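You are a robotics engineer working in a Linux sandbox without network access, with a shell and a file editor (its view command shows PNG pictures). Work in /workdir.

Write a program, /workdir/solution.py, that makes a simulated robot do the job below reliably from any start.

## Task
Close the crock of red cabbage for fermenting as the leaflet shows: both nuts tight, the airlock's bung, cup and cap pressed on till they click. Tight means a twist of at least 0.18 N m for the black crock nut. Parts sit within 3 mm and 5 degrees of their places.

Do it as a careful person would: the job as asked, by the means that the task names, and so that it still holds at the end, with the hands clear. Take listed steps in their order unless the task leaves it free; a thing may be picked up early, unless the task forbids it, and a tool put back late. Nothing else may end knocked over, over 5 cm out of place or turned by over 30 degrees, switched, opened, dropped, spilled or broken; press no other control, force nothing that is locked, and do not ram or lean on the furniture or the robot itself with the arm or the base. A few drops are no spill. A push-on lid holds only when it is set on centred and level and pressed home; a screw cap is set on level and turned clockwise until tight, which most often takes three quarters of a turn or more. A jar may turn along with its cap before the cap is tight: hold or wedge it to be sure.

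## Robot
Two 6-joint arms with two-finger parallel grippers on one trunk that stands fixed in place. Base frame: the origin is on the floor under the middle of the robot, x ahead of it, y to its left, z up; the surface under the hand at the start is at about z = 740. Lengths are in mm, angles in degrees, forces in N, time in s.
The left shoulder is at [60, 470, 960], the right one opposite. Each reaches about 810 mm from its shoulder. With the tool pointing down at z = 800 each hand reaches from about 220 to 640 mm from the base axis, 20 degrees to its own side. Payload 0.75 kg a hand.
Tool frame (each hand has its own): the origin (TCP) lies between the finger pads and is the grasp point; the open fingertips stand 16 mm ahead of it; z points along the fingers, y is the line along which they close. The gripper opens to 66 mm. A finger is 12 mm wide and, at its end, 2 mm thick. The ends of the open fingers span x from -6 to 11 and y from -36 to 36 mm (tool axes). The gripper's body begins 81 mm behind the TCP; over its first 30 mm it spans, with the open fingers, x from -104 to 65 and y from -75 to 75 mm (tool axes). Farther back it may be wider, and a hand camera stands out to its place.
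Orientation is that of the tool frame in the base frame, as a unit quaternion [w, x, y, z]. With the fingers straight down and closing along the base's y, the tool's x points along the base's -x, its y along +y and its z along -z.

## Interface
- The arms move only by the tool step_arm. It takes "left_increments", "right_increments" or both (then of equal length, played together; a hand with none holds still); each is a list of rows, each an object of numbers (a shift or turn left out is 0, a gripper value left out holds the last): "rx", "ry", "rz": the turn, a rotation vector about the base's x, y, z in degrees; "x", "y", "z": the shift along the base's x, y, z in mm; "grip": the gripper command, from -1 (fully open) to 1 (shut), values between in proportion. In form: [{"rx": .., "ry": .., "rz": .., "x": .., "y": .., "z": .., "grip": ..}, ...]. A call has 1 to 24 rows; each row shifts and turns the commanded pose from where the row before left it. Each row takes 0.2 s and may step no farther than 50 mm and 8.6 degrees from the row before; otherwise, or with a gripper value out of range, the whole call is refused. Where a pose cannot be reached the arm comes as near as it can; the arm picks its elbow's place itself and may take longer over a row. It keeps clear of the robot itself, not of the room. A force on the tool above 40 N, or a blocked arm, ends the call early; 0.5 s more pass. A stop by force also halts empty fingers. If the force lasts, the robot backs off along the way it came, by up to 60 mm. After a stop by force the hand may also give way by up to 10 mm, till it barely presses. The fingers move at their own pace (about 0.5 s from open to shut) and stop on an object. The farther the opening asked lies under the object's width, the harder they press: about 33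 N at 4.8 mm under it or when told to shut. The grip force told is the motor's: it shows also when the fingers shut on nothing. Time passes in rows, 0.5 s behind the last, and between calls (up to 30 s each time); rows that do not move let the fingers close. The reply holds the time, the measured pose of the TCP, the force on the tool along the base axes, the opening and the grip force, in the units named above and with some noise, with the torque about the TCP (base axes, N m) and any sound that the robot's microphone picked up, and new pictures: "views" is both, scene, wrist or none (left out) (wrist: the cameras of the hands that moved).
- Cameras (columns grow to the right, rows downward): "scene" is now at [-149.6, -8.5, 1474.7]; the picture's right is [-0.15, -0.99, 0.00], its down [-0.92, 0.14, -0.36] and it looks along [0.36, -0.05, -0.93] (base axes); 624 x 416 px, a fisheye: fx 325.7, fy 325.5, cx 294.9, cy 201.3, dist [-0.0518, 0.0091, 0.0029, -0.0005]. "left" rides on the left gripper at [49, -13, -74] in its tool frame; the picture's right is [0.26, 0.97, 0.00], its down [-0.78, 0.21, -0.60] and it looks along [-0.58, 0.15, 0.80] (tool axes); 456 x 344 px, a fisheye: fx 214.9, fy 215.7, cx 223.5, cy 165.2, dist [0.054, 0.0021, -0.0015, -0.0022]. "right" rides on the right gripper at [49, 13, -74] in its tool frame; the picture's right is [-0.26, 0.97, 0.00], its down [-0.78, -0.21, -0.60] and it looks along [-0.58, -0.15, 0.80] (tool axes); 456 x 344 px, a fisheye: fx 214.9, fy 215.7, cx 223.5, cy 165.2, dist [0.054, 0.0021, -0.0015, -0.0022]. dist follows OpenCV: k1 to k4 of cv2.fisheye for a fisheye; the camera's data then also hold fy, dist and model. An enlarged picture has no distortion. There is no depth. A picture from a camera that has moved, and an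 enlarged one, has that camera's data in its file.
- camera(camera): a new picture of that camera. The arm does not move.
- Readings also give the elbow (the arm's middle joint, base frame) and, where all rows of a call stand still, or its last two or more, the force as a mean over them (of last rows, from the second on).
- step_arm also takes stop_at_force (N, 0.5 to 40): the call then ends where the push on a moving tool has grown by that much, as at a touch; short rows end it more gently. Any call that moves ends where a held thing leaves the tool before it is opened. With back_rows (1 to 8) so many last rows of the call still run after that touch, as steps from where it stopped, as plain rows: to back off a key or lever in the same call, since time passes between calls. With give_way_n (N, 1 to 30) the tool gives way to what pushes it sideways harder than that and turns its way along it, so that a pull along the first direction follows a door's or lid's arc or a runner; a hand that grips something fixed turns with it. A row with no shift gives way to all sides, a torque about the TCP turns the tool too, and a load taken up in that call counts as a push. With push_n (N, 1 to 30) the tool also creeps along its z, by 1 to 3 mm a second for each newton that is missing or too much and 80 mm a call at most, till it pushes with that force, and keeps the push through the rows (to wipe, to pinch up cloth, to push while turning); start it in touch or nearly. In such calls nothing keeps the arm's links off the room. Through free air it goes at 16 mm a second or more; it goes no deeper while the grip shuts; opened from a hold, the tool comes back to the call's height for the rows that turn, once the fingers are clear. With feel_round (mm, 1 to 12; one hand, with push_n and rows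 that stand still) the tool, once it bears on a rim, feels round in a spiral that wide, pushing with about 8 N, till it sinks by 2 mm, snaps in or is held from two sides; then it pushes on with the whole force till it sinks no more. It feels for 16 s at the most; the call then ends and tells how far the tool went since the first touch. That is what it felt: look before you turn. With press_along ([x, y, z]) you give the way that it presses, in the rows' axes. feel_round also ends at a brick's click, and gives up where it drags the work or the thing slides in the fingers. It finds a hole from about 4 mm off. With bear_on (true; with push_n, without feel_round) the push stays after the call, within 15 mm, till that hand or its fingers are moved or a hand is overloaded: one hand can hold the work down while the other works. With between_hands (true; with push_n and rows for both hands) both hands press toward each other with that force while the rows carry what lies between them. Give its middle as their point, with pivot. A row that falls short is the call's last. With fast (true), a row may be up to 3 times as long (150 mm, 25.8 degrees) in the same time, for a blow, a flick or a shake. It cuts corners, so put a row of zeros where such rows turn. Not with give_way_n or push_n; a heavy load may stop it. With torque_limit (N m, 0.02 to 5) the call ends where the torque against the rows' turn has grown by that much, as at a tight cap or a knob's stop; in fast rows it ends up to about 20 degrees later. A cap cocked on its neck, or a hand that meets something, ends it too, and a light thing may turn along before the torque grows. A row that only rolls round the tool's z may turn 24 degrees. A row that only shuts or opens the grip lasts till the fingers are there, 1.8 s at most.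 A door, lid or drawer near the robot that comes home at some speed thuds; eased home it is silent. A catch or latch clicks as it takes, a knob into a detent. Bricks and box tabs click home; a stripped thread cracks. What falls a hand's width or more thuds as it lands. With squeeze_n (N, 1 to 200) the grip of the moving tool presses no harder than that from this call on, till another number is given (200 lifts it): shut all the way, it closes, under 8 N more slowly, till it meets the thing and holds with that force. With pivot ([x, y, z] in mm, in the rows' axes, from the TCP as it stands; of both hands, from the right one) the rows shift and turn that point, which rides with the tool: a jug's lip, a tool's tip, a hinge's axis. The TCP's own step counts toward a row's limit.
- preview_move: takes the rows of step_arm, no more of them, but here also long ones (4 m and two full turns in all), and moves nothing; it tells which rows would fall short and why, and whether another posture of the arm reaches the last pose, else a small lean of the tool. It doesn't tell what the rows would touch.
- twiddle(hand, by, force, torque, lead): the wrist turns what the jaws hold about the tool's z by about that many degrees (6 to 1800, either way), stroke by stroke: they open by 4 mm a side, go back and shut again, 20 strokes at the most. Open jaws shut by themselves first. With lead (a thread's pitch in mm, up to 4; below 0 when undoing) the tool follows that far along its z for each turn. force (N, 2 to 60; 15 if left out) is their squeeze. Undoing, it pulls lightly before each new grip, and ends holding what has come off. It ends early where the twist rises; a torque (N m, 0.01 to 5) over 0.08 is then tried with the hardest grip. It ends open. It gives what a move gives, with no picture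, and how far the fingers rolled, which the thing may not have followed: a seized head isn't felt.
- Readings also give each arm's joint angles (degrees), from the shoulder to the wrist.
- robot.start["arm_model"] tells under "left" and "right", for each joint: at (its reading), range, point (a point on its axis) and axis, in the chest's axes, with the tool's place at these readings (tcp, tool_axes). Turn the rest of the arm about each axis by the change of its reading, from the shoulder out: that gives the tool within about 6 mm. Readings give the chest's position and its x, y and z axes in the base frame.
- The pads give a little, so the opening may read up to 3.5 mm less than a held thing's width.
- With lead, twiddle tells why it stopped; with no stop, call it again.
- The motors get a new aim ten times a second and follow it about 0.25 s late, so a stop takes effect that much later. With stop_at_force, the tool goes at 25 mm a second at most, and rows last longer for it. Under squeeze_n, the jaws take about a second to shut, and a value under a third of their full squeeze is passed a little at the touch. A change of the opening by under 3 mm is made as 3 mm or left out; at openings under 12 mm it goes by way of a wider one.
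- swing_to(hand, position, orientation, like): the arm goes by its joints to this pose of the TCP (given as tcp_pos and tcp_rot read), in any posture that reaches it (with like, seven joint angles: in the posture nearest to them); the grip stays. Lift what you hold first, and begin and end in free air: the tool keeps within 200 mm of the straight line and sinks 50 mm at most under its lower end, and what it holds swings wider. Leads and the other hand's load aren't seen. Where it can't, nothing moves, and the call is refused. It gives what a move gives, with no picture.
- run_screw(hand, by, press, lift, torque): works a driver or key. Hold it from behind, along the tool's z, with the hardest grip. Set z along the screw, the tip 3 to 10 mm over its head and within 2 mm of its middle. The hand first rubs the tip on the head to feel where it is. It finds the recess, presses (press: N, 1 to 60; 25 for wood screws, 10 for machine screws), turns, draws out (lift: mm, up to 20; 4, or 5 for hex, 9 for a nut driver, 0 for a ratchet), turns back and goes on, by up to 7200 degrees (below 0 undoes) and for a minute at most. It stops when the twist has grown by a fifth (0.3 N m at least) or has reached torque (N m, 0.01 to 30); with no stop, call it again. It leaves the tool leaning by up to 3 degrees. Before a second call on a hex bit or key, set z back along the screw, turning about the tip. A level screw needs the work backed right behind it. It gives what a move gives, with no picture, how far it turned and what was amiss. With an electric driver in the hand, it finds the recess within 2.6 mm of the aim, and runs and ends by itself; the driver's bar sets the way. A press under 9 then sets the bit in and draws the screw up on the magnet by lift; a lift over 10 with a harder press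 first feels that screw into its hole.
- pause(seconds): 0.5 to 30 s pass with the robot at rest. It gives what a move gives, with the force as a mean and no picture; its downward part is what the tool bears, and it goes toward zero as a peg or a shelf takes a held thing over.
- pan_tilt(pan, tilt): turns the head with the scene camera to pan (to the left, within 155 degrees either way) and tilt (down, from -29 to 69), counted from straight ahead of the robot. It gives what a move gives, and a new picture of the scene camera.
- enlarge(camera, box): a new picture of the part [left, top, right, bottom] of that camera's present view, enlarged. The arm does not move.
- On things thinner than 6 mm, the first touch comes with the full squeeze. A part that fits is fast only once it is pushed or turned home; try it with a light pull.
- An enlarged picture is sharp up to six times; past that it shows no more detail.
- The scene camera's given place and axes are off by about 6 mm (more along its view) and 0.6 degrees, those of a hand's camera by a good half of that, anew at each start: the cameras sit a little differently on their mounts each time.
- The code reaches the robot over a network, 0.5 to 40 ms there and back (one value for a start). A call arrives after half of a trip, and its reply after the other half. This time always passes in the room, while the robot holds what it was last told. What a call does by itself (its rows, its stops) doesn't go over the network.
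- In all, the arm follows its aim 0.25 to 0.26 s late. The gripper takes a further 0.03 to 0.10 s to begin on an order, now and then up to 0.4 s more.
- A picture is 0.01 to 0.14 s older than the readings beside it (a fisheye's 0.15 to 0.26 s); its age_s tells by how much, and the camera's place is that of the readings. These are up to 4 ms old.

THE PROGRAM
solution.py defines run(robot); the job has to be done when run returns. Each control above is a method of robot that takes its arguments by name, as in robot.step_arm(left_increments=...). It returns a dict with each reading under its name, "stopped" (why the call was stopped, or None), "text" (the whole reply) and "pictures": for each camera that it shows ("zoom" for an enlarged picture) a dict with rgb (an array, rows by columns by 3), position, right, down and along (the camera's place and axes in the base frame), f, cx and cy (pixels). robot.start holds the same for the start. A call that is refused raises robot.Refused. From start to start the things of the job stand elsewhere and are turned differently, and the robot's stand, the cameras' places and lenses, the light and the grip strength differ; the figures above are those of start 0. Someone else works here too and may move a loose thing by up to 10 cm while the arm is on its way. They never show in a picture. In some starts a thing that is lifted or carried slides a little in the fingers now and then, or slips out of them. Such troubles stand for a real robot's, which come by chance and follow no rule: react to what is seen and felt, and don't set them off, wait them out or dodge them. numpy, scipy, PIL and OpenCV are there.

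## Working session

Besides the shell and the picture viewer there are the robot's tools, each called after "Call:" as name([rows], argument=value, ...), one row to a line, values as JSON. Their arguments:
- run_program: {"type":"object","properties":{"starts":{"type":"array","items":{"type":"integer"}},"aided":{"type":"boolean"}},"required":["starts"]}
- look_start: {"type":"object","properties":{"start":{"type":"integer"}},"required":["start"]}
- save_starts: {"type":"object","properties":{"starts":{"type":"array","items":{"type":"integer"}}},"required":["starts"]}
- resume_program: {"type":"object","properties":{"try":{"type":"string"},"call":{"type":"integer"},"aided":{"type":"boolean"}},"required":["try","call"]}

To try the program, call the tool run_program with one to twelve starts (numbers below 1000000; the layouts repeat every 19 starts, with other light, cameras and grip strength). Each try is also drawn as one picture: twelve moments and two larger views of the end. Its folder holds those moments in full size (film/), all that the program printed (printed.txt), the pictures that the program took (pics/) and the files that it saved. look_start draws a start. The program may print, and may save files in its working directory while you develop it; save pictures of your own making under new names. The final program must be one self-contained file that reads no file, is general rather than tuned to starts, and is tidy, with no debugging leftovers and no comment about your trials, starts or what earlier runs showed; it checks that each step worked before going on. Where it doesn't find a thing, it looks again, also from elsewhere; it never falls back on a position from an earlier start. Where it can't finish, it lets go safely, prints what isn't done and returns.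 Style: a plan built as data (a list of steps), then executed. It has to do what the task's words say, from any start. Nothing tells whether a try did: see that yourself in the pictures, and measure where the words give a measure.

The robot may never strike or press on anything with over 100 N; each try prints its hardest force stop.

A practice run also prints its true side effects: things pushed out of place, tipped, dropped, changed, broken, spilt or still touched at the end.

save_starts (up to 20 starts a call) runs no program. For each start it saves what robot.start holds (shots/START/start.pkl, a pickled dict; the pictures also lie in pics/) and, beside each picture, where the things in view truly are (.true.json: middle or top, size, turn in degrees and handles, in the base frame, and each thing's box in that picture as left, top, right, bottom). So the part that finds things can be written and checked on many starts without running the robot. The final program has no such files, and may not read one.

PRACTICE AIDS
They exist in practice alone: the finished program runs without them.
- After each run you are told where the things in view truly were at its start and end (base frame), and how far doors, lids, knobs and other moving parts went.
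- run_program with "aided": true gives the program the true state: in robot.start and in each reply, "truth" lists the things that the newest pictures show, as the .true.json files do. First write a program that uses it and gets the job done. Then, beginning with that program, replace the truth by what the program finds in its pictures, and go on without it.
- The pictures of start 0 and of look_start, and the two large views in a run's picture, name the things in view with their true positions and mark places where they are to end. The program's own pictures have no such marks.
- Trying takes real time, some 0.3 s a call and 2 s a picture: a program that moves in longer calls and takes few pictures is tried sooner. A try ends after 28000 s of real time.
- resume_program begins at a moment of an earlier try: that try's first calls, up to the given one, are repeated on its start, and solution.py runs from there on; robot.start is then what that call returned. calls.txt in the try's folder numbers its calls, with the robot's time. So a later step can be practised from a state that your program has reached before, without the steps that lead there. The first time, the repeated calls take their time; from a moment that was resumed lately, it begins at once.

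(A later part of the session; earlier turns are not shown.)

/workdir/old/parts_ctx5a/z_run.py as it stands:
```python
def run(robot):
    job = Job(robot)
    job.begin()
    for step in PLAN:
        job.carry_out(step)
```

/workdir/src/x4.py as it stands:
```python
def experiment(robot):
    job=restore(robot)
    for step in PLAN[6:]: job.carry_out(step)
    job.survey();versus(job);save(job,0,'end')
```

```bash
cd /workdir && wc -l parts/*.py src/wrap.py src/x4.py && cat parts/a_geom.py parts/b_shapes.py
```

```text
  150 parts/a_geom.py
  193 parts/b_shapes.py
  173 parts/c_vision.py
  160 parts/d_belief.py
  186 parts/e_sight.py
  236 parts/f_arm.py
  100 parts/g_choose.py
  112 parts/g_wind.py
  278 parts/h_work.py
   13 parts/z_run.py
  109 src/wrap.py
    4 src/x4.py
 1714 total
"""Closes the crock of red cabbage as its leaflet shows.

Known shapes are fitted to the edges in the pictures. One Kalman filter holds where the things are and how far
the arms and cameras truly lie from their readings. Lengths are in mm, angles in degrees, forces in N.
"""
from collections import namedtuple
from itertools import product

import cv2
import numpy as np
from numpy.linalg import inv, norm
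from scipy.interpolate import interp1d
from scipy.spatial import ConvexHull
from scipy.spatial.transform import Rotation

TABLE = 740.0
SIDES = {'left': 1, 'right': -1}


class Trouble(Exception):
    """A step went wrong in a way that another try may mend."""


# ---------------------------------------------------------------- Poses (4 x 4 matrices)

def unit(v):
    return v / np.maximum(norm(v, axis=-1, keepdims=True), 1e-12)


def pose(R=np.eye(3), p=(0, 0, 0)):
    T = np.eye(4)
    T[:3, :3], T[:3, 3] = R, p
    return T


def shift(x=0., y=0., z=0.):
    return pose(p=(x, y, z))


def turn(axis, angle):
    c, s = np.cos(np.radians(angle)), np.sin(np.radians(angle))
    i, j = {'x': (1, 2), 'y': (2, 0), 'z': (0, 1)}[axis]
    T = np.eye(4)
    T[i, i], T[i, j], T[j, i], T[j, j] = c, -s, s, c
    return T


def carry(T, X):
    return np.asarray(X, float) @ T[:3, :3].T + T[:3, 3]


def nudge(d):
    """The motion with shift d[:3] and rotation vector d[3:]."""
    return pose(cv2.Rodrigues(np.radians(d[3:6]))[0], d[:3])


def difference(A, B):
    """Shift and rotation vector from A to B, in the base's axes."""
    return np.r_[B[:3, 3] - A[:3, 3], Rotation.from_matrix(B[:3, :3] @ A[:3, :3].T).as_rotvec(degrees=True)]


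def displaced(A, d):
    return pose(nudge(d)[:3, :3] @ A[:3, :3], A[:3, 3] + d[:3])


def between(A, B, share):
    return displaced(A, difference(A, B) * share)


def passed_on(T):
    """Maps a nudge of a frame to the nudge of another frame that rides on it at T."""
    back = T[:3, :3].T
    return np.block([[back, back @ np.radians(np.cross(np.eye(3), T[:3, 3]).T)], [np.zeros((3, 3)), back]])


def angle(a, b):
    return np.degrees(np.arccos(np.clip(unit(np.asarray(a, float)) @ unit(np.asarray(b, float)), -1, 1)))


def heading(v):
    return np.degrees(np.arctan2(v[1], v[0]))


def pointing(azimuth, lean):
    """The tool pointing down, then leant so that its fingers point toward the azimuth."""
    return turn('z', azimuth) @ turn('y', 180 - lean)


# ---------------------------------------------------------------- The arm's six joints

LINKS = (('z', (0, 0, 0), 0), ('y', (0, 0, 0), 0), ('y', (59.55, 0, 300), -90),
         ('x', (300, 0, 0), 0), ('y', (0, 0, 0), 0), ('x', (0, 0, 0), 0))
FLANGE = shift(x=200) @ turn('y', 90)
MASSES = ((1, 0.79, (42, 0, 210)), (2, 0.32, (105, 0, 0)), (3, 0.41, (-50, 0, 0)), (4, 0.12, (47, 0, 0)),
          (5, 0.68, (108, 0, 22)))


def shoulder(side):
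    return np.array([60., 470 * SIDES[side], 960])


def links(side, q):
    frames = [shift(*shoulder(side))]
    for (axis, offset, zero), value in zip(LINKS, q):
        frames.append(frames[-1] @ shift(*offset) @ turn(axis, value + zero))
    return frames[1:]


def forward(side, q):
    return links(side, q)[-1] @ FLANGE


def rates(frames, point):
    """How a point of the hand shifts and turns for a degree of each joint (6 x 6, base axes)."""
    axes = np.array([T[:3, 'xyz'.index(link[0])] for T, link in zip(frames, LINKS)])
    return np.c_[np.radians(np.cross(axes, point - np.array([T[:3, 3] for T in frames]))), axes].T


def weight_torques(frames, load):
    torques = np.zeros(6)
    for last, mass, centre in MASSES + ((5, load, (205, 0, 0)),):
        torques[:last + 1] -= 0.562 * mass * rates(frames, carry(frames[last], centre))[2, :last + 1]
    return torques


def joints(side, T):
    """The joint angles for one tool pose or many, elbow up; an elbow of 11.2 is stretched out."""
    R, upper, crook = T[..., :3, :3], np.hypot(59.55, 300), np.arctan2(59.55, 300)
    w = T[..., :3, 3] - 200 * R[..., 2] - shoulder(side)
    waist, far = np.arctan2(w[..., 1], w[..., 0]), np.clip(norm(w, axis=-1), 10, upper + 300 - 1e-6)
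    rise = np.arcsin(w[..., 2] / norm(w, axis=-1)) + np.arccos((upper ** 2 + far ** 2 - 300 ** 2) / (2 * upper * far))
    lift = np.pi / 2 - crook - rise
    elbow = np.pi + crook - np.arccos((upper ** 2 + 300 ** 2 - far ** 2) / (600 * upper))
    forearm = Rotation.from_euler('ZY', np.stack([waist, lift + elbow - np.pi / 2], -1)).as_matrix()
    M = forearm.swapaxes(-1, -2) @ R @ FLANGE[:3, :3].T
    return np.degrees(np.stack([waist, lift, elbow, np.arctan2(M[..., 1, 0], -M[..., 2, 0]),
                                np.arccos(np.clip(M[..., 0, 0], -1, 1)), np.arctan2(M[..., 0, 1], M[..., 0, 2])], -1))


LOWEST = np.array([-100, -70, 27, -125, 14, -160])
HIGHEST = np.array([100, 66, 160, 125, 118, 160])
EASY = np.array([20, 15, 25, 50, 20, 50])


def strain(q):
    """0 for an easy posture, growing toward the joints' limits, infinite past them."""
    room = np.minimum(q - LOWEST, HIGHEST - q) / EASY
    return np.where(room.min(-1) < 0, np.inf, (np.maximum(1 - room, 0) ** 2).sum(-1))


# ---------------------------------------------------------------- Shapes

# Materials: their colours, and how they stand out from the table in (log brightness, red - green, blue - green).
ANY, WHITE, BLACK, RED, BLUE, WOOD, STONE = range(7)
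COLOURS = np.array([[85, 105, 65], [225, 212, 185], [32, 30, 28], [190, 50, 22], [45, 95, 150], [195, 145, 75],
                    [110, 100, 85]])
ON_GREEN = np.array([[0, 0, 0], [1.2, 0, 2], [-1.3, 0, 0], [0, 2.5, 0], [0, -1.8, 2.2], [0.25, 4, -1.5], [0, 4, 4]])


def circle(count, phase=0.):
    a = np.linspace(0, 2 * np.pi, count, endpoint=False) + phase
    return np.c_[np.cos(a), np.sin(a), 0 * a]


def along(a, b, step):
    return np.linspace(a, b, int(np.ceil(norm(b - a) / step)) + 1)


class Lathe:
    """A turned body. The profile (r, z) runs outward, up and inward again; creases are corners seen face on."""

    def __init__(self, profile, look=ANY, creases=(), at=(0, 0), solid=True, drawn=True):
        self.v, self.at = np.array(profile, float), np.array([*at, 0.])
        self.look, self.creases, self.solid, self.drawn = look, creases, solid, drawn
        self.d = np.diff(self.v, axis=0)
        self.n = unit(self.d)[:, ::-1] * [1, -1]

    def points(self, step):
        rings = np.concatenate([along(a, b, step)[1:] for a, b in zip(self.v, self.v[1:]) if norm(b - a) > 1.2])
        return np.concatenate([circle(int(6.3 * r / step) + 4, z) * r + [0, 0, z] for r, z in rings]) + self.at

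    def edges(self, eye, step):
        """Yields the points, tangents, normals and looks of the edges that face the eye."""
        eye = eye - self.at
        for i in range(1, len(self.v) - 1):
            (r, z), n0, n1 = self.v[i], self.n[i - 1], self.n[i]
            out = circle(int(np.clip(6.3 * r / step, 20, 200)), i)
            X, T = out * r + [0, 0, z], out[:, [1, 0, 2]] * [-1, 1, 0]
            N0, N1 = out * n0[0] + [0, 0, n0[1]], out * n1[0] + [0, 0, n1[1]]
            seen0, seen1 = (N0 * (eye - X)).sum(1) > 0, (N1 * (eye - X)).sum(1) > 0
            if n0[0] * n1[1] - n0[1] * n1[0] > 0:
                k = seen0 != seen1
                yield X[k] + self.at, T[k], (N0 + N1)[k], self.look
            if i in self.creases:
                k = seen0 & seen1
                yield X[k] + self.at, T[k], (N0 + N1)[k], ANY
        for (r, z), d, n in zip(self.v, self.d, self.n):
            if n[0] < 0.7 or d[1] < 2.5:
                continue
            grazing = (r - n[1] * (eye[2] - z) / n[0]) / max(np.hypot(*eye[:2]), 1e-6)
            if abs(grazing) < 0.98:
                count = max(1, int(d[1] / step))
                t = (np.arange(count)[:, None] + 0.5) / count
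                for a in np.arctan2(eye[1], eye[0]) + np.arccos(grazing) * np.array([1, -1]):
                    out = np.array([np.cos(a), np.sin(a), 0])
                    T = out * d[0] + [0, 0, d[1]]
                    yield (out * r + [0, 0, z] + t * T + self.at, unit(T) + 0 * t,
                           out * n[0] + [0, 0, n[1]] + 0 * t, self.look)

    def hides(self, X, eye):
        hit = np.zeros(len(X), bool)
        if not self.solid:
            return hit
        D, far, X = unit(eye - X), norm(eye - X, axis=1)[:, None], X - self.at
        dd, xd, xx = [(a[:, :2] * b[:, :2]).sum(1)[:, None] for a, b in ((D, D), (X, D), (X, X))]
        rise = np.where(self.d[:, 1] == 0, 1e-4, self.d[:, 1])
        r0, r1 = self.v[:-1, 0] + self.d[:, 0] / rise * (X[:, 2:] - self.v[:-1, 1]), self.d[:, 0] / rise * D[:, 2:]
        a, b, c = dd - r1 * r1 + 1e-12, xd - r0 * r1, xx - r0 * r0
        square = b * b - a * c
        for sign in (1, -1):
            t = (-b + sign * np.sqrt(np.maximum(square, 0))) / a
            share = (X[:, 2:] + t * D[:, 2:] - self.v[:-1, 1]) / rise
            hit |= ((square > 0) & (t > 0.5) & (t < far) & (share > 0) & (share < 1)).any(1)
        return hit


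class Block:
    """A convex body, given by its corners. Its edges count only beyond a radius."""
    solid = True

    def __init__(self, corners, look=BLACK, beyond=np.inf):
        self.v, self.look, self.beyond, self.drawn = np.array(corners, float), look, beyond, beyond < np.inf
        hull = ConvexHull(self.v)
        self.planes = np.unique(hull.equations.round(6), axis=0)
        self.faces, self.sides = hull.simplices, []
        for f, near in enumerate(hull.neighbors):
            for g in near[near > f]:
                n0, n1 = hull.equations[f, :3], hull.equations[g, :3]
                if n0 @ n1 < 0.99999:
                    i, j = set(hull.simplices[f]) & set(hull.simplices[g])
                    self.sides.append((self.v[i], self.v[j], n0, n1))

    def points(self, step):
        X = np.concatenate([along(p, q, step / 2) for a, b, c in self.v[self.faces]
                            for p, q in np.linspace([a, a], [b, c], int(2 * np.ptp(self.v, axis=0).max() / step) + 2)])
        return np.r_[self.v, X[np.unique((X / step).round(), axis=0, return_index=True)[1]]]

    def distance(self, X):
        return (X @ self.planes[:, :3].T + self.planes[:, 3]).max(-1)

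    def edges(self, eye, step):
        for a, b, n0, n1 in self.sides:
            count = int(norm(b - a) / step)
            if count and (n0 @ (eye - a) > 0) != (n1 @ (eye - a) > 0):
                X = a + (np.arange(count)[:, None] + 0.5) / count * (b - a)
                X = X[norm(X[:, :2], axis=1) >= self.beyond]
                yield X, unit(b - a) + 0 * X, n0 + n1 + 0 * X, self.look

    def hides(self, X, eye):
        gap, rate = X @ self.planes[:, :3].T + self.planes[:, 3], unit(eye - X) @ self.planes[:, :3].T
        t = -gap / np.where(np.abs(rate) < 1e-9, 1e-9, rate)
        enter, leave = np.where(rate < 0, t, 0).max(1), np.where(rate >= 0, t, 1e9).min(1)
        return (leave > enter + 0.05) & (leave > 0.5) & (enter < norm(eye - X, axis=1))


def box(x, y, z, look=BLACK, beyond=np.inf):
    return Block(list(product(x, y, z)), look, beyond)


def ring(inner, outer, height, chamfer):
    return [(inner, 0), (outer - chamfer, 0), (outer, chamfer), (outer, height - chamfer),
            (outer - chamfer, height), (inner, height), (inner, 0), (inner + 0.1, 0)]


def fingers(width):
    """Both fingers at this opening, in the tool's frame: tip, shank and foot of each."""
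    def section(z, sign):
        t = (16 - z) / 61
        return list(product((-1.85 - 21.8 * t, 8.1 + 11.9 * t),
                            sign * (width / 2 + np.array([6 * t, 1.7 + 27.3 * t])), [z]))
    return [body for sign in (1, -1) for body in (
        Block(section(16, sign) + section(-16, sign), beyond=0), Block(section(-15, sign) + section(-47, sign)),
        box((-24, 30), sign * (width / 2 + np.array([5, 30])), (-84, -46)))]


HAND_BODY = [box((-26, 32), (-76, 76), (-114, -81)), box((-105, -55), (-23, 23), (-140, -90)),
             box((-60, 25), (-25, 25), (-145, -110)), box((30, 63), (-25, 25), (-92, -62)),
             box((-24, 24), (-30, 30), (-230, -140))]
FOREARM = box((0, 300), (-32, 32), (-28, 28))
ROBOT_DECK = box((-300, 180), (-640, 640), (TABLE, 836))

# mark: colour against the table's (log brightness, red - green, blue - green), inner and outer radius and height of a telling patch.
# period: the turn that changes nothing (0: any). rests: the tilts at which it may lie.
# A grip has a width, a depth between the fingertips, heights to choose from, and a distance from the axis.
Grip = namedtuple('Grip', 'width depth heights offset squeeze', defaults=(0, 200))
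Kind = namedtuple('Kind', 'shape mark grip mass period rests', defaults=(None, 0.01, 0, (0,)))
STUD = 95.2
KINDS = {
    'leaflet': Kind(
        [Block([(x, y + t, z) for x, (y, z), t in product((-210, 210), ((-97, 76), (51, 333.5)), (0, 1))], WHITE, 0),
         box((-186, 186), (-106, 60), (0, 68), WOOD)],
        ((0.75, 0.17, 0.17), 0, 170, 200), period=360),
    'crock': Kind(
        [Lathe([(0, 0), (70, 0), (73, 3), (73, 92.5)], drawn=False),
         Lathe([(72, 92.5), (77.9, 92.5), (78.1, 92.8), (78.1, 100.5), (77.9, 100.7), (64.7, 100.7), (64.7, 106.2),
                (64.2, 106.7), (61.1, 106.7), (61.05, 106.6), (61.05, 90), (61.05, 50), (0, 50)], WHITE, (10,)),
         *[box((s * 68, s * 106), (-8.5, 8.5), (76.8, 87.5), ANY, 79) for s in (1, -1)],
         *[Lathe([(3, 87.5), (3, 131.2), (1.8, 132.7), (0, 132.7)], ANY, at=(s * STUD, 0)) for s in (1, -1)]],
        ((0.54, 0.21, 0.05), 61, 78, 102), period=180),
    'lid': Kind(
        [Lathe([(12.2, 0), (76.55, 0), (78, 1.45), (78, 9.55), (76.55, 11), (22.9, 11)], WOOD),
         Lathe([(22.9, 11), (22.9, 27.25), (22.15, 28), (12.2, 28), (12.2, 0)], WOOD, (3,)),
         *[box((s * 70, s * 110), (-13.9, 13.9), (0, 10), WOOD, 79) for s in (1, -1)],
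         *[Lathe([(6, 10.05), (3.9, 10.05), (3.9, 0)], ANY, (1,), (s * STUD, 0), False) for s in (1, -1)]],
        ((0.2, 0.37, -0.2), 0, 78, 10), Grip(46, 7, (21,)), 0.15, 180),
    'press': Kind(
        [Lathe(ring(0, 58, 5.07, 0.5)[:6], WHITE), Lathe([(8.9, 5.07), (8.9, 40), (6.9, 42), (0, 42)], WHITE)],
        ((0.58, 0.17, 0.16), 0, 58, 5), Grip(18, 8, (28, 34)), 0.06),
    'gasket': Kind([Lathe(ring(67, 76.9, 8.6, 0.5), RED)], ((-0.25, 0.9, -0.54), 66, 78, 6), Grip(10, 3, (7,), 72), 0.04),
    'weight': Kind([Lathe(ring(10.7, 27, 24, 1.8)[:7], STONE)], ((0.08, 0.18, 0.17), 0, 30, 16), Grip(54, 8, (14,)), 0.12,
                   rests=(0, 90)),
    'cap': Kind([Lathe([(0, 0), (23, 0), (23, 19), (21, 21), (0, 21)], RED)], ((-0.43, 1.47, 0), 0, 25, 14),
                Grip(46, 7, (13,)), rests=(0, 90)),
    'bung': Kind(
        [Lathe([(5.3, 0), (10.05, 0), (10.4, 0.35), (10.4, 13.1), (16.6, 13.1), (17, 13.5), (17, 23.6), (16.6, 24),
                (5.3, 24), (5.3, 0)], BLUE, (8,))],
        ((-0.09, -0.42, 0.64), 0, 18, 18), Grip(34, 6, (19,)), rests=(0, 64, 180)),
    'nut': Kind(
        [Lathe([(3.4, 0), (7.8, 0), (7.8, 5.9), (13.7, 5.9), (14.7, 6.9), (14.7, 17), (13.7, 18), (3.4, 18),
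                (3.4, 0)], BLACK, (7,))],
        ((-0.8, 0.21, 0.19), 0, 16, 13), Grip(29.5, 6, (12,)), rests=(0, 90, 180)),
    'float': Kind([Lathe([(0, 0), (11, 0), (11, 35.5), (8.5, 38), (0, 38)], WHITE)], ((0.52, 0.16, 0.16), 0, 15, 20),
                  Grip(22, 4.5, (32,)), rests=(0, 90)),
    'cup': Kind(
        [Lathe([(0, 0), (4, 0), (5, 1), (5, 16), (18.9, 16), (18.9, 52.4), (22, 52.4), (22, 54.4), (18.7, 54.4),
                (18.7, 62), (17, 62), (17, 19), (0, 19)], WHITE)],
        ((0.5, 0.11, 0.2), 0, 25, 28), Grip(38, 7, (38, 28)), rests=(0, 85, 180)),
    'holder': Kind([box((-24, 24), (-24, 24), (0, 21), WOOD, 0),
                    Lathe([(8, 21.05), (5.8, 21.05), (5.8, 5)], ANY, (1,), solid=False)],
                   ((0.2, 0.37, -0.2), 0, 28, 14), period=90),
}
```

```bash
cd /workdir && cat parts/h_work.py parts/z_run.py
```

```text
# ---------------------------------------------------------------- The job

# The thing goes onto another, to a seat in that one's frame. The heights count from the seat: at `entry` it begins
# to go in; it is let go at `drop`, or else lowered till it bears, which is at `stop` before it is turned or pressed.
Step = namedtuple('Step', 'action thing onto seat entry drop stop', defaults=(0, 0, 0))
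LEFT_STUD, RIGHT_STUD = shift(STUD, 0, 119.3), shift(-STUD, 0, 119.3)
PLAN = [
    Step('lay', 'press', 'crock', shift(z=55), entry=52),
    Step('lay', 'weight', 'press', shift(z=5.07), entry=37, drop=6),
    Step('lay', 'gasket', 'crock', shift(z=100.7), entry=6, drop=5.5),
    Step('lay', 'lid', 'crock', shift(z=109.3), entry=23.4),
    Step('screw_on', 'left nut', 'crock', LEFT_STUD, entry=13.4, stop=6),
    Step('screw_on', 'right nut', 'crock', RIGHT_STUD, entry=13.4, stop=6),
    Step('tighten', 'right nut', 'crock', RIGHT_STUD),
    Step('tighten', 'left nut', 'crock', LEFT_STUD),
    Step('press_home', 'bung', 'lid', shift(z=14.9), entry=13.1, stop=6),
    Step('press_home', 'cup', 'bung', shift(z=8), entry=16, stop=6),
    Step('lay', 'float', 'cup', shift(z=19), entry=43, drop=19),
    Step('press_home', 'cap', 'cup', shift(z=54.4), entry=7.6, stop=5),
]


class Job:
    def __init__(self, robot):
        self.robot, self.sight = robot, Sight(robot)
        self.things = self.sight.things
        self.arms = {side: Arm(robot, self.sight, side) for side in SIDES}
        self.seat = self.origin = self.winder = None

    def parts(self, step):
        return self.things[step.thing], self.things[step.onto]

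    # Finding things

    def begin(self):
        """Finds everything, and learns how the arms and cameras lie from their readings."""
        self.park()
        self.sight.cameras['scene'].local = camera_pose(self.robot.pan_tilt(pan=0, tilt=48)['pictures']['scene'])
        self.survey()
        for arm in self.arms.values():
            for width in (24, OPEN):
                arm.open(width)
                self.sight.see_fingers(arm.side)
            self.calibrate(arm)

    def calibrate(self, arm):
        crock, sign = self.things['crock'], SIDES[arm.side]
        for back, aside, height, azimuth, lean in ((150, 150, 1010, -40, 15), (130, 60, 960, -75, 25),
                                                   (170, 40, 930, -10, 10), (60, 130, 940, -40, -10)):
            T = shift(crock.T[0, 3] - back, crock.T[1, 3] + sign * aside, height) @ pointing(sign * azimuth, lean)
            arm.travel(arm.within_reach(T), 20)
            pic = self.sight.picture(arm.side, carry(self.sight.cameras[arm.side].T, circle(8) + [0, 0, 0.9]), 0)
            for thing in sorted(self.sight.known(self.things['leaflet']), key=lambda thing: -thing.radius):
                self.sight.observe(pic, arm.side, thing)
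        arm.park()

    def park(self, but=None):
        for arm in self.arms.values():
            if arm is not but:
                arm.park()

    def landmark(self, thing):
        """What shows best where the thing is: for the crock, its lid once that is on."""
        return self.things['lid'] if self.things['lid'].parent is thing else thing

    def survey(self):
        """With the arms out of the way, checks where everything is, and looks for what isn't there."""
        self.park()
        sight = self.sight
        pic, colours = sight.overview()
        for thing in self.things.values():
            shown = self.landmark(thing)
            if thing.parent is None and not (thing.known and (sight.observe(pic, 'scene', shown, ON_TABLE, True)
                                                              or sight.look('scene', shown, ON_TABLE, True))):
                sight.find(shown, pic, colours)
        crock = self.things['crock']
        if crock.known and crock.T[1, 0] < 0:
            crock.spin(180)

    # Taking things up and putting them down

    def fetch(self, step):
        """Gives the arm that holds the thing in a way fit for the step."""
        thing, onto = self.parts(step)
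        for _ in range(4):
            self.survey()
            if not (thing.known and onto.root.known):
                raise Trouble('the %s is not found' % (onto.root if thing.known else thing).name)
            for arm in self.arms.values():
                if arm.held is thing:
                    return arm
            goal = shift(z=step.drop) @ onto.T @ step.seat
            way = Chooser(self.sight, thing, goal, step.entry - step.drop + 12).best()
            arm = self.arms[way.side]
            self.pick(arm, thing, way.grasp)
            if way.goal is goal:
                return arm
            self.set_down(arm, way.goal)
        raise Trouble('no hold on the %s fits' % thing.name)

    def pick(self, arm, thing, grasp):
        grip, sight = thing.kind.grip, self.sight
        arm.open(opening(grip))
        arm.travel(arm.within_reach(shift(z=55) @ thing.T @ grasp))
        if not sight.look(arm.side, thing, ON_TABLE):
            raise Trouble('the %s is not where it was' % thing.name)
        arm.move(arm.within_reach(shift(z=50) @ thing.T @ grasp), 5)
        arm.sink(shift(z=24) @ thing.T @ grasp)
        sight.look(arm.side, thing, ON_TABLE)
        arm.line_up(thing.T @ grasp, 1.5)
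        arm.lower(thing.T @ grasp, 6)
        sight.look(arm.side, thing, ON_TABLE)
        arm.line_up(thing.T @ grasp, 0.8)
        arm.shut(grip.squeeze)
        print('gripped', thing.name, arm.width, arm.reply[arm.side + '_grip_force']) #DEV
        if not arm.grips(thing):
            raise Trouble('the %s is not between the fingers' % thing.name)
        self.origin = thing.T
        arm.hold(thing)
        thing.loosen(IN_HAND)
        arm.rise(45)
        sight.look(arm.side, thing, np.multiply(IN_HAND, 3))

    def let_go(self, arm, onto=None):
        thing = arm.held
        arm.open(min(OPEN, thing.kind.grip.width + 6))
        arm.hold(None)
        thing.attach(onto)
        thing.loosen((1, 1, 5, 1, 1, 1))
        if onto:
            onto.root.loosen((1.5, 1.5, 0, 0, 0, 1))
        seen = []
        for height in (25, 40):
            arm.rise(height)
            seen.append(self.sight.look(arm.side, thing, IN_HAND))
        print('laid', thing.name, difference(np.eye(4), thing.local), seen) #DEV
        return any(seen)

    def set_down(self, arm, goal):
        T = goal @ inv(arm.held.local)
        arm.travel(arm.within_reach(shift(z=30) @ T))
        arm.lower(shift(z=-8) @ T, 5)
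        arm.relax()
        self.let_go(arm)

    # Setting a thing onto another

    def best_turn(self, arm, step):
        """Of the turns about its axis that leave the thing the same on its seat, the handiest."""
        thing, onto = self.parts(step)
        turns = np.array([turn('z', yaw) for yaw in range(0, 360, thing.kind.period or 10)])
        poses = shift(z=step.drop) @ onto.T @ step.seat @ turns @ inv(thing.local)
        costs = posture_costs(arm.side, poses, step.entry - step.drop + 12)
        roomy = room_costs(poses, costs, Hand(arm.width + 4), cloud_of(self.sight.known(thing)))
        return turns[(roomy if np.isfinite(roomy.min()) else costs).argmin()]

    def over(self, step, height):
        """The hand's pose that holds the thing so high over its seat."""
        thing, onto = self.parts(step)
        return onto.T @ shift(z=height) @ self.seat @ inv(thing.local)

    def check(self, arm, step):
        """Looks again where the held thing and the one that takes it are."""
        thing, onto = self.parts(step)
        if not arm.grips(thing):
            raise Trouble('the %s has slipped out of the fingers' % thing.name)
        seen = []
        for camera in (arm.side, 'scene'):
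            self.sight.look(camera, thing, IN_HAND)
            seen += [self.sight.look(camera, target, ON_TABLE, True)
                     for target in dict.fromkeys((self.landmark(onto.root), onto))]
        print('offset', difference(onto.T @ self.seat, thing.T), seen) #DEV
        if not any(seen):
            raise Trouble('the %s is not where it was' % onto.name)

    def sits(self, step, height):
        """Whether the thing is centred and level over its seat, and no more than so high."""
        thing, onto = self.parts(step)
        T = inv(onto.T @ step.seat) @ thing.T
        return norm(T[:2, 3]) < 3.5 and T[2, 3] < height + 3 and angle(T[:3, 2], (0, 0, 1)) < 5

    def insert(self, step):
        """Fetches the thing and lowers it into its place. Gives the arm, which still holds it."""
        arm = self.fetch(step)
        self.seat = step.seat @ self.best_turn(arm, step)
        arm.travel(arm.within_reach(self.over(step, step.entry + 40)))
        for _ in range(3):
            self.check(arm, step)
            if arm.aside(self.over(step, 0)) > 4:
                arm.move(arm.within_reach(self.over(step, step.entry + 40)), 4)
            arm.sink(self.over(step, step.entry + 18))
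            self.check(arm, step)
            arm.line_up(self.over(step, 0), 1.5)
            arm.lower(self.over(step, step.entry + 7))
            self.check(arm, step)
            arm.line_up(self.over(step, 0), 0.5)
            if arm.lower(self.over(step, step.drop or -6), 2.5):
                arm.relax()
            self.check(arm, step)
            if self.sits(step, step.drop + step.stop):
                return arm
            arm.move(arm.within_reach(self.over(step, step.entry + 40)), 4)
        raise Trouble('the %s does not go into its place' % step.thing)

    def leave(self, arm, step, height=0):
        """Lets go, and sees that the thing sits."""
        thing, onto = self.parts(step)
        if not (self.let_go(arm, onto) and self.sits(step, height)):
            thing.attach(None)
            raise Trouble('the %s does not sit in its place' % thing.name)

    # The actions of the plan

    def lay(self, step):
        self.leave(self.insert(step), step)

    def screw_on(self, step):
        thing, onto = self.parts(step)
        if thing.parent is not onto:
            self.leave(self.insert(step), step, step.stop)
        self.wind(step).run_down()

    def tighten(self, step):
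        self.wind(step).tighten()

    def wind(self, step):
        """Gives a winder whose hand is ready at the step's nut."""
        if not (self.winder and self.winder.nut.name == step.thing):
            self.leave_nut()
            self.survey()
            self.winder = Winder(self.sight, self.arms.values(), self.things[step.thing], step.seat)
            print('winder', self.winder.arm.side, self.winder.lean, self.winder.half) #DEV
            self.winder.approach()
        return self.winder

    def leave_nut(self):
        if self.winder:
            self.winder.arm.rise(50)
        self.winder = None

    def press_home(self, step):
        arm = self.insert(step)
        clicked = arm.press(self.over(step, 0))
        self.leave(arm, step)
        if not clicked:
            raise Trouble('the %s has not clicked' % step.thing)

    # Carrying out the plan

    def carry_out(self, step):
        for tries in range(6):
            try:
                if tries:
                    self.recover(afresh=tries % 2 == 0)
                if self.winder and self.winder.nut.name != step.thing:
                    self.leave_nut()
                return getattr(self, step.action)(step)
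            except Trouble as trouble:
                print('Trouble:', trouble)
        raise Trouble('too many tries')

    def recover(self, afresh):
        """Draws the hands back. To begin afresh, it puts what they still hold back where it came from."""
        self.winder = None
        for arm in self.arms.values():
            thing = arm.held
            if thing and not arm.grips(thing):
                arm.hold(None)
                thing.attach(None)
                thing.known = False
            if not arm.held:
                arm.open(min(OPEN, arm.width + 10))
            if not arm.parked:
                arm.rise(50)
            if arm.held and afresh:
                self.set_down(arm, self.origin)


def run(robot):
    job, to_do = Job(robot), list(PLAN)
    try:
        job.begin()
        while to_do:
            job.carry_out(to_do[0])
            to_do.pop(0)
    except Trouble as trouble:
        print('Giving up:', trouble)
    job.recover(afresh=True)
    job.park()
    for step in to_do:
        print('Not done:', step.action.replace('_', ' '), 'the', step.thing)
```

```bash
cd /workdir && cat parts/f_arm.py
```

```text
# ---------------------------------------------------------------- Keeping clear

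class Hand:
    """The hand's bulk at an opening, with what it holds. All but the fingertips keep a wider berth."""

    def __init__(self, width, held=None):
        self.blocks = fingers(width) + HAND_BODY
        berth = [0, 2, 6] * 2 + [8] * len(HAND_BODY)
        if held is not None:
            low, high = held.cloud.min(0), held.cloud.max(0)
            self.blocks.append(Block(carry(held.local, list(product(*zip(low, high))))))
            berth.append(0)
        self.planes = np.concatenate([block.planes - [0, 0, 0, gap] for block, gap in zip(self.blocks, berth)])
        self.firsts = np.cumsum([0] + [len(block.planes) for block in self.blocks[:-1]])
        self.corners = np.concatenate([block.v for block in self.blocks])
        self.berth = np.repeat(berth, 8)

    def room(self, T, cloud):
        """The least gap to the table, the robot's deck and the points of the cloud."""
        corners = carry(T, self.corners)
        gap = (np.minimum(corners[:, 2] - TABLE, ROBOT_DECK.distance(corners) - 6) - self.berth).min()
        X = carry(inv(T), cloud[((cloud > corners.min(0) - 40) & (cloud < corners.max(0) + 40)).all(1)])
        if len(X):
            gap = min(gap, np.maximum.reduceat(self.planes[:, :3] @ X.T + self.planes[:, 3:], self.firsts).min())
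        return gap


def cloud_of(things):
    return np.concatenate([carry(thing.T, thing.cloud) for thing in things] + [np.zeros((0, 3))])


# ---------------------------------------------------------------- Moving an arm

class Arm:
    """Moves one hand to true poses. The aim (the command, as joint angles) allows for droop and friction."""
    FRICTION = np.array([0.12, 1.05, 0.3, 0.12, 0.12, 0.12])
    SCATTER = np.array([0.04, 0.3, 0.5, 0.15, 0.3, 0.15])
    SOFTNESS = np.array([0.45, 0.32, 0.12, 2, 1, 5])
    REACH = 585

    def __init__(self, robot, sight, side):
        self.robot, self.sight, self.side, self.frame = robot, sight, side, sight.hands[side]
        self.aim, self.droop, self.held = self.q, np.array([0, 0.5, 0.2, 0, 0, 0]), None
        self.reply, self.sounds = robot.start, []
        self.home = shift(270, 490 * SIDES[side], 1070) @ pointing(0, 10)

    @property
    def q(self):
        return joints(self.side, self.frame.read)

    @property
    def T(self):
        return self.frame.T

    @property
    def width(self):
        return self.sight.widths[self.side]

    def joints_for(self, T):
        return joints(self.side, self.frame.reading_for(T))

    @property
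    def parked(self):
        return norm(difference(self.T, self.home)[:3]) < 40

    @property
    def push(self):
        return self.reply[self.side + '_force'][2]

    def take(self, reply):
        for side, hand in self.sight.hands.items():
            hand.take_reading(tool_pose(reply, side))
            self.sight.widths[side] = reply[side + '_gripper_width']
        self.reply = reply
        self.sounds += [str(value) for key, value in reply.items() if 'sound' in key]
        return reply

    def send(self, rows, **options):
        for first in range(0, len(rows), 24):
            self.take(self.robot.step_arm(**{self.side + '_increments': rows[first:first + 24]}, **options))
            if self.reply['stopped']:
                break
        return self.reply['stopped']

    def aim_at(self, aims, stride=40, rest=1, **options):
        """Leads the command through these joint angles."""
        poses, rows = [forward(self.side, aim) for aim in [self.aim, *aims]], []
        for A, B in zip(poses, poses[1:]):
            d = difference(A, B)
            count = int(max(norm(d[:3]) / stride, norm(d[3:]) / 8)) + 1
            rows += [dict(zip(('x', 'y', 'z', 'rx', 'ry', 'rz'), map(float, d / count)))] * count
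        stopped = self.send(rows + [{'x': 0}] * rest, **options)
        self.aim = aims[-1]
        if stopped:
            self.aim = self.q
            raise Trouble('the %s arm was stopped: %s' % (self.side, stopped))

    def follow(self, path, rest=1):
        """Runs through these joint angles in free air."""
        aims, last = [], self.q
        lead = np.clip(self.aim + self.droop - last, -self.FRICTION, self.FRICTION)
        for q in path:
            moves = np.abs(q - last) > self.SCATTER
            lead = np.where(moves, self.FRICTION * np.sign(q - last), lead)
            aims += [q + lead] if aims else [last + lead, q + lead]
            last = np.where(moves, q, last)
        self.aim_at(list(aims - self.droop), rest=rest)
        lead = self.aim + self.droop - self.q
        self.droop -= lead - np.clip(lead, -self.FRICTION, self.FRICTION)

    def anchor(self):
        """Makes sure that the robot's command is the aim: an error in it would swing round with every roll."""
        T = forward(self.side, self.aim)
        self.take(self.robot.swing_to(hand=self.side, position=T[:3, 3].tolist(),
                                      orientation=np.roll(Rotation.from_matrix(T[:3, :3]).as_quat(), 1).tolist(),
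                                      like=list(self.reply[self.side + '_joint angles'])))

    def miss(self, T):
        """The shift and turn from the hand's pose to T, at the foot of what it holds."""
        foot = np.eye(4) if self.held is None else self.held.local
        return difference(self.T @ foot, T @ foot)

    def aside(self, T):
        return norm(self.miss(T)[[0, 1, 5]])

    def mend(self, T, height=False):
        """Joint steps that bring the hand over T, or to its height too. The shoulder rests, as it would stick."""
        J = rates(self.frame.chain(self.frame.read)[0], (self.held or self).T[:3, 3])
        weighed = J.T * [1, 1, 0.5 * height, 0.5, 0.5, 2]
        sloth = np.diag([0.1, 1e4, 0.1 if height else 1e4, 0.1, 0.1, 0.1])
        return np.linalg.solve(weighed @ J + sloth, weighed @ self.miss(T))

    def steer(self, T, down=0., gain=0.6, rest=0):
        """Leads the command so far down, and by a share of what the hand lies aside of T."""
        self.aim_at([self.aim + gain * self.mend(T) + self.joints_for(shift(z=-down) @ self.T) - self.q], rest=rest)
        if VERBOSE > 1: print('  steer', self.robot.n, -self.miss(T), self.q[1:3], self.reply[self.side + '_force']) #DEV

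    def line_up(self, T, tolerance):
        for _ in range(7):
            if self.aside(T) < tolerance:
                break
            self.steer(T)

    def lower(self, T, pace=3., force=7.):
        """Goes straight down to T; tells whether it bears on something before."""
        heights, pushes = [-self.miss(T)[2]], []
        for _ in range(int(max(heights[0], 0) / pace) + 12):
            if heights[-1] < 1:
                break
            self.steer(T, np.clip(0.7 * heights[-1], 1, pace))
            heights.append(-self.miss(T)[2])
            pushes.append(self.push)
            if len(pushes) > 2 and np.mean(pushes[-2:]) > force and heights[-3] - heights[-1] < 0.6 * pace:
                return True
        return False

    def relax(self):
        self.aim_at([self.q - self.droop])

    def press(self, T):
        """Pushes straight down ever harder, keeping over T, and then eases off. Tells whether there was a click."""
        self.sounds.clear()
        for _ in range(30):
            if 'click' in str(self.sounds) or self.push > 33:
                break
            J = rates(self.frame.chain(self.frame.read)[0], (self.held or self).T[:3, 3])
            self.aim_at([self.aim - 2.5 * self.SOFTNESS * np.degrees(J[2]) / 1000 + 0.3 * self.mend(T)], rest=0)
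            print('  press', self.robot.n, -self.miss(T), self.reply[self.side + '_force'], self.width) #DEV
        self.relax()
        return 'click' in str(self.sounds)

    def line(self, A, B, pace):
        d = difference(A, B)
        count = int(max(norm(d[:3]) / pace, norm(d[3:]) / 5)) + 1
        return [self.joints_for(between(A, B, (k + 1) / count)) for k in range(count)]

    def move(self, T, tolerance=3, pace=12):
        """Goes straight to T, and corrects until it is there."""
        for _ in range(6):
            self.follow(self.line(self.T, T, pace))
            miss = difference(self.T, T)
            if norm(miss[:3] * [1, 1, 0.6]) < tolerance and norm(miss[3:]) < tolerance:
                break
        return miss

    def sink(self, T):
        """Comes down to T in one go, which leaves the joints' slack taken up for going on down."""
        self.follow(self.line(self.T, T, 6))

    def rise(self, height, tolerance=8):
        self.move(self.within_reach(shift(z=height) @ self.T), tolerance, 8)

    def within_reach(self, T):
        wrist = T[:3, 3] - 200 * T[:3, 2] - shoulder(self.side)
        excess = max(0, norm(wrist[:2]) - np.sqrt(max(self.REACH ** 2 - wrist[2] ** 2, 0)))
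        return shift(*-excess * unit(wrist[:2])) @ T

    def travel(self, T, tolerance=6):
        """Goes up, across and down to T, as low as is clear of all things."""
        self.anchor()
        hand, cloud = Hand(self.width, self.held), cloud_of(self.sight.known(self.held))
        need = min(25, hand.room(self.T, cloud) + 4, hand.room(T, cloud) + 4)
        for height in range(760, 1200, 30):
            A, B = [self.within_reach(shift(z=max(0, height - P[2, 3])) @ P) for P in (self.T, T)]
            qa, qb = self.joints_for(A), self.joints_for(B)
            count = int(max(np.abs(qb - qa).max() / 4, norm(B[:3, 3] - A[:3, 3]) / 22)) + 1
            across = qa + (qb - qa) * (0.5 - 0.5 * np.cos(np.linspace(0, np.pi, count + 1)[1:, None]))
            if all(hand.room(self.frame.true(forward(self.side, q)), cloud) > max(need, 12) for q in across):
                break
        self.follow(self.line(self.T, A, 15) + list(across) + self.line(B, T, 15), rest=2)
        miss = difference(self.T, T)
        if norm(miss[:3]) > tolerance:
            miss = self.move(T, tolerance)
        if norm(miss[:3]) > 20:
            raise Trouble('the %s hand falls short by %.0f mm' % (self.side, norm(miss[:3])))

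    def grips(self, thing):
        return thing.kind.grip.width - 6 < self.width < thing.kind.grip.width + 2

    def hold(self, thing):
        self.held, self.frame.load = thing, thing.kind.mass if thing else 0
        self.frame.absorb(0)
        if thing:
            thing.attach(self.frame)

    def open(self, width):
        self.send([{'grip': float(np.clip(1 - width / 33, -1, 1))}, {'x': 0}])

    def shut(self, squeeze=200):
        self.send([{'grip': 1}] + [{'x': 0}] * 3, squeeze_n=squeeze)

    def park(self):
        if not self.parked:
            self.travel(self.home, 20)
```

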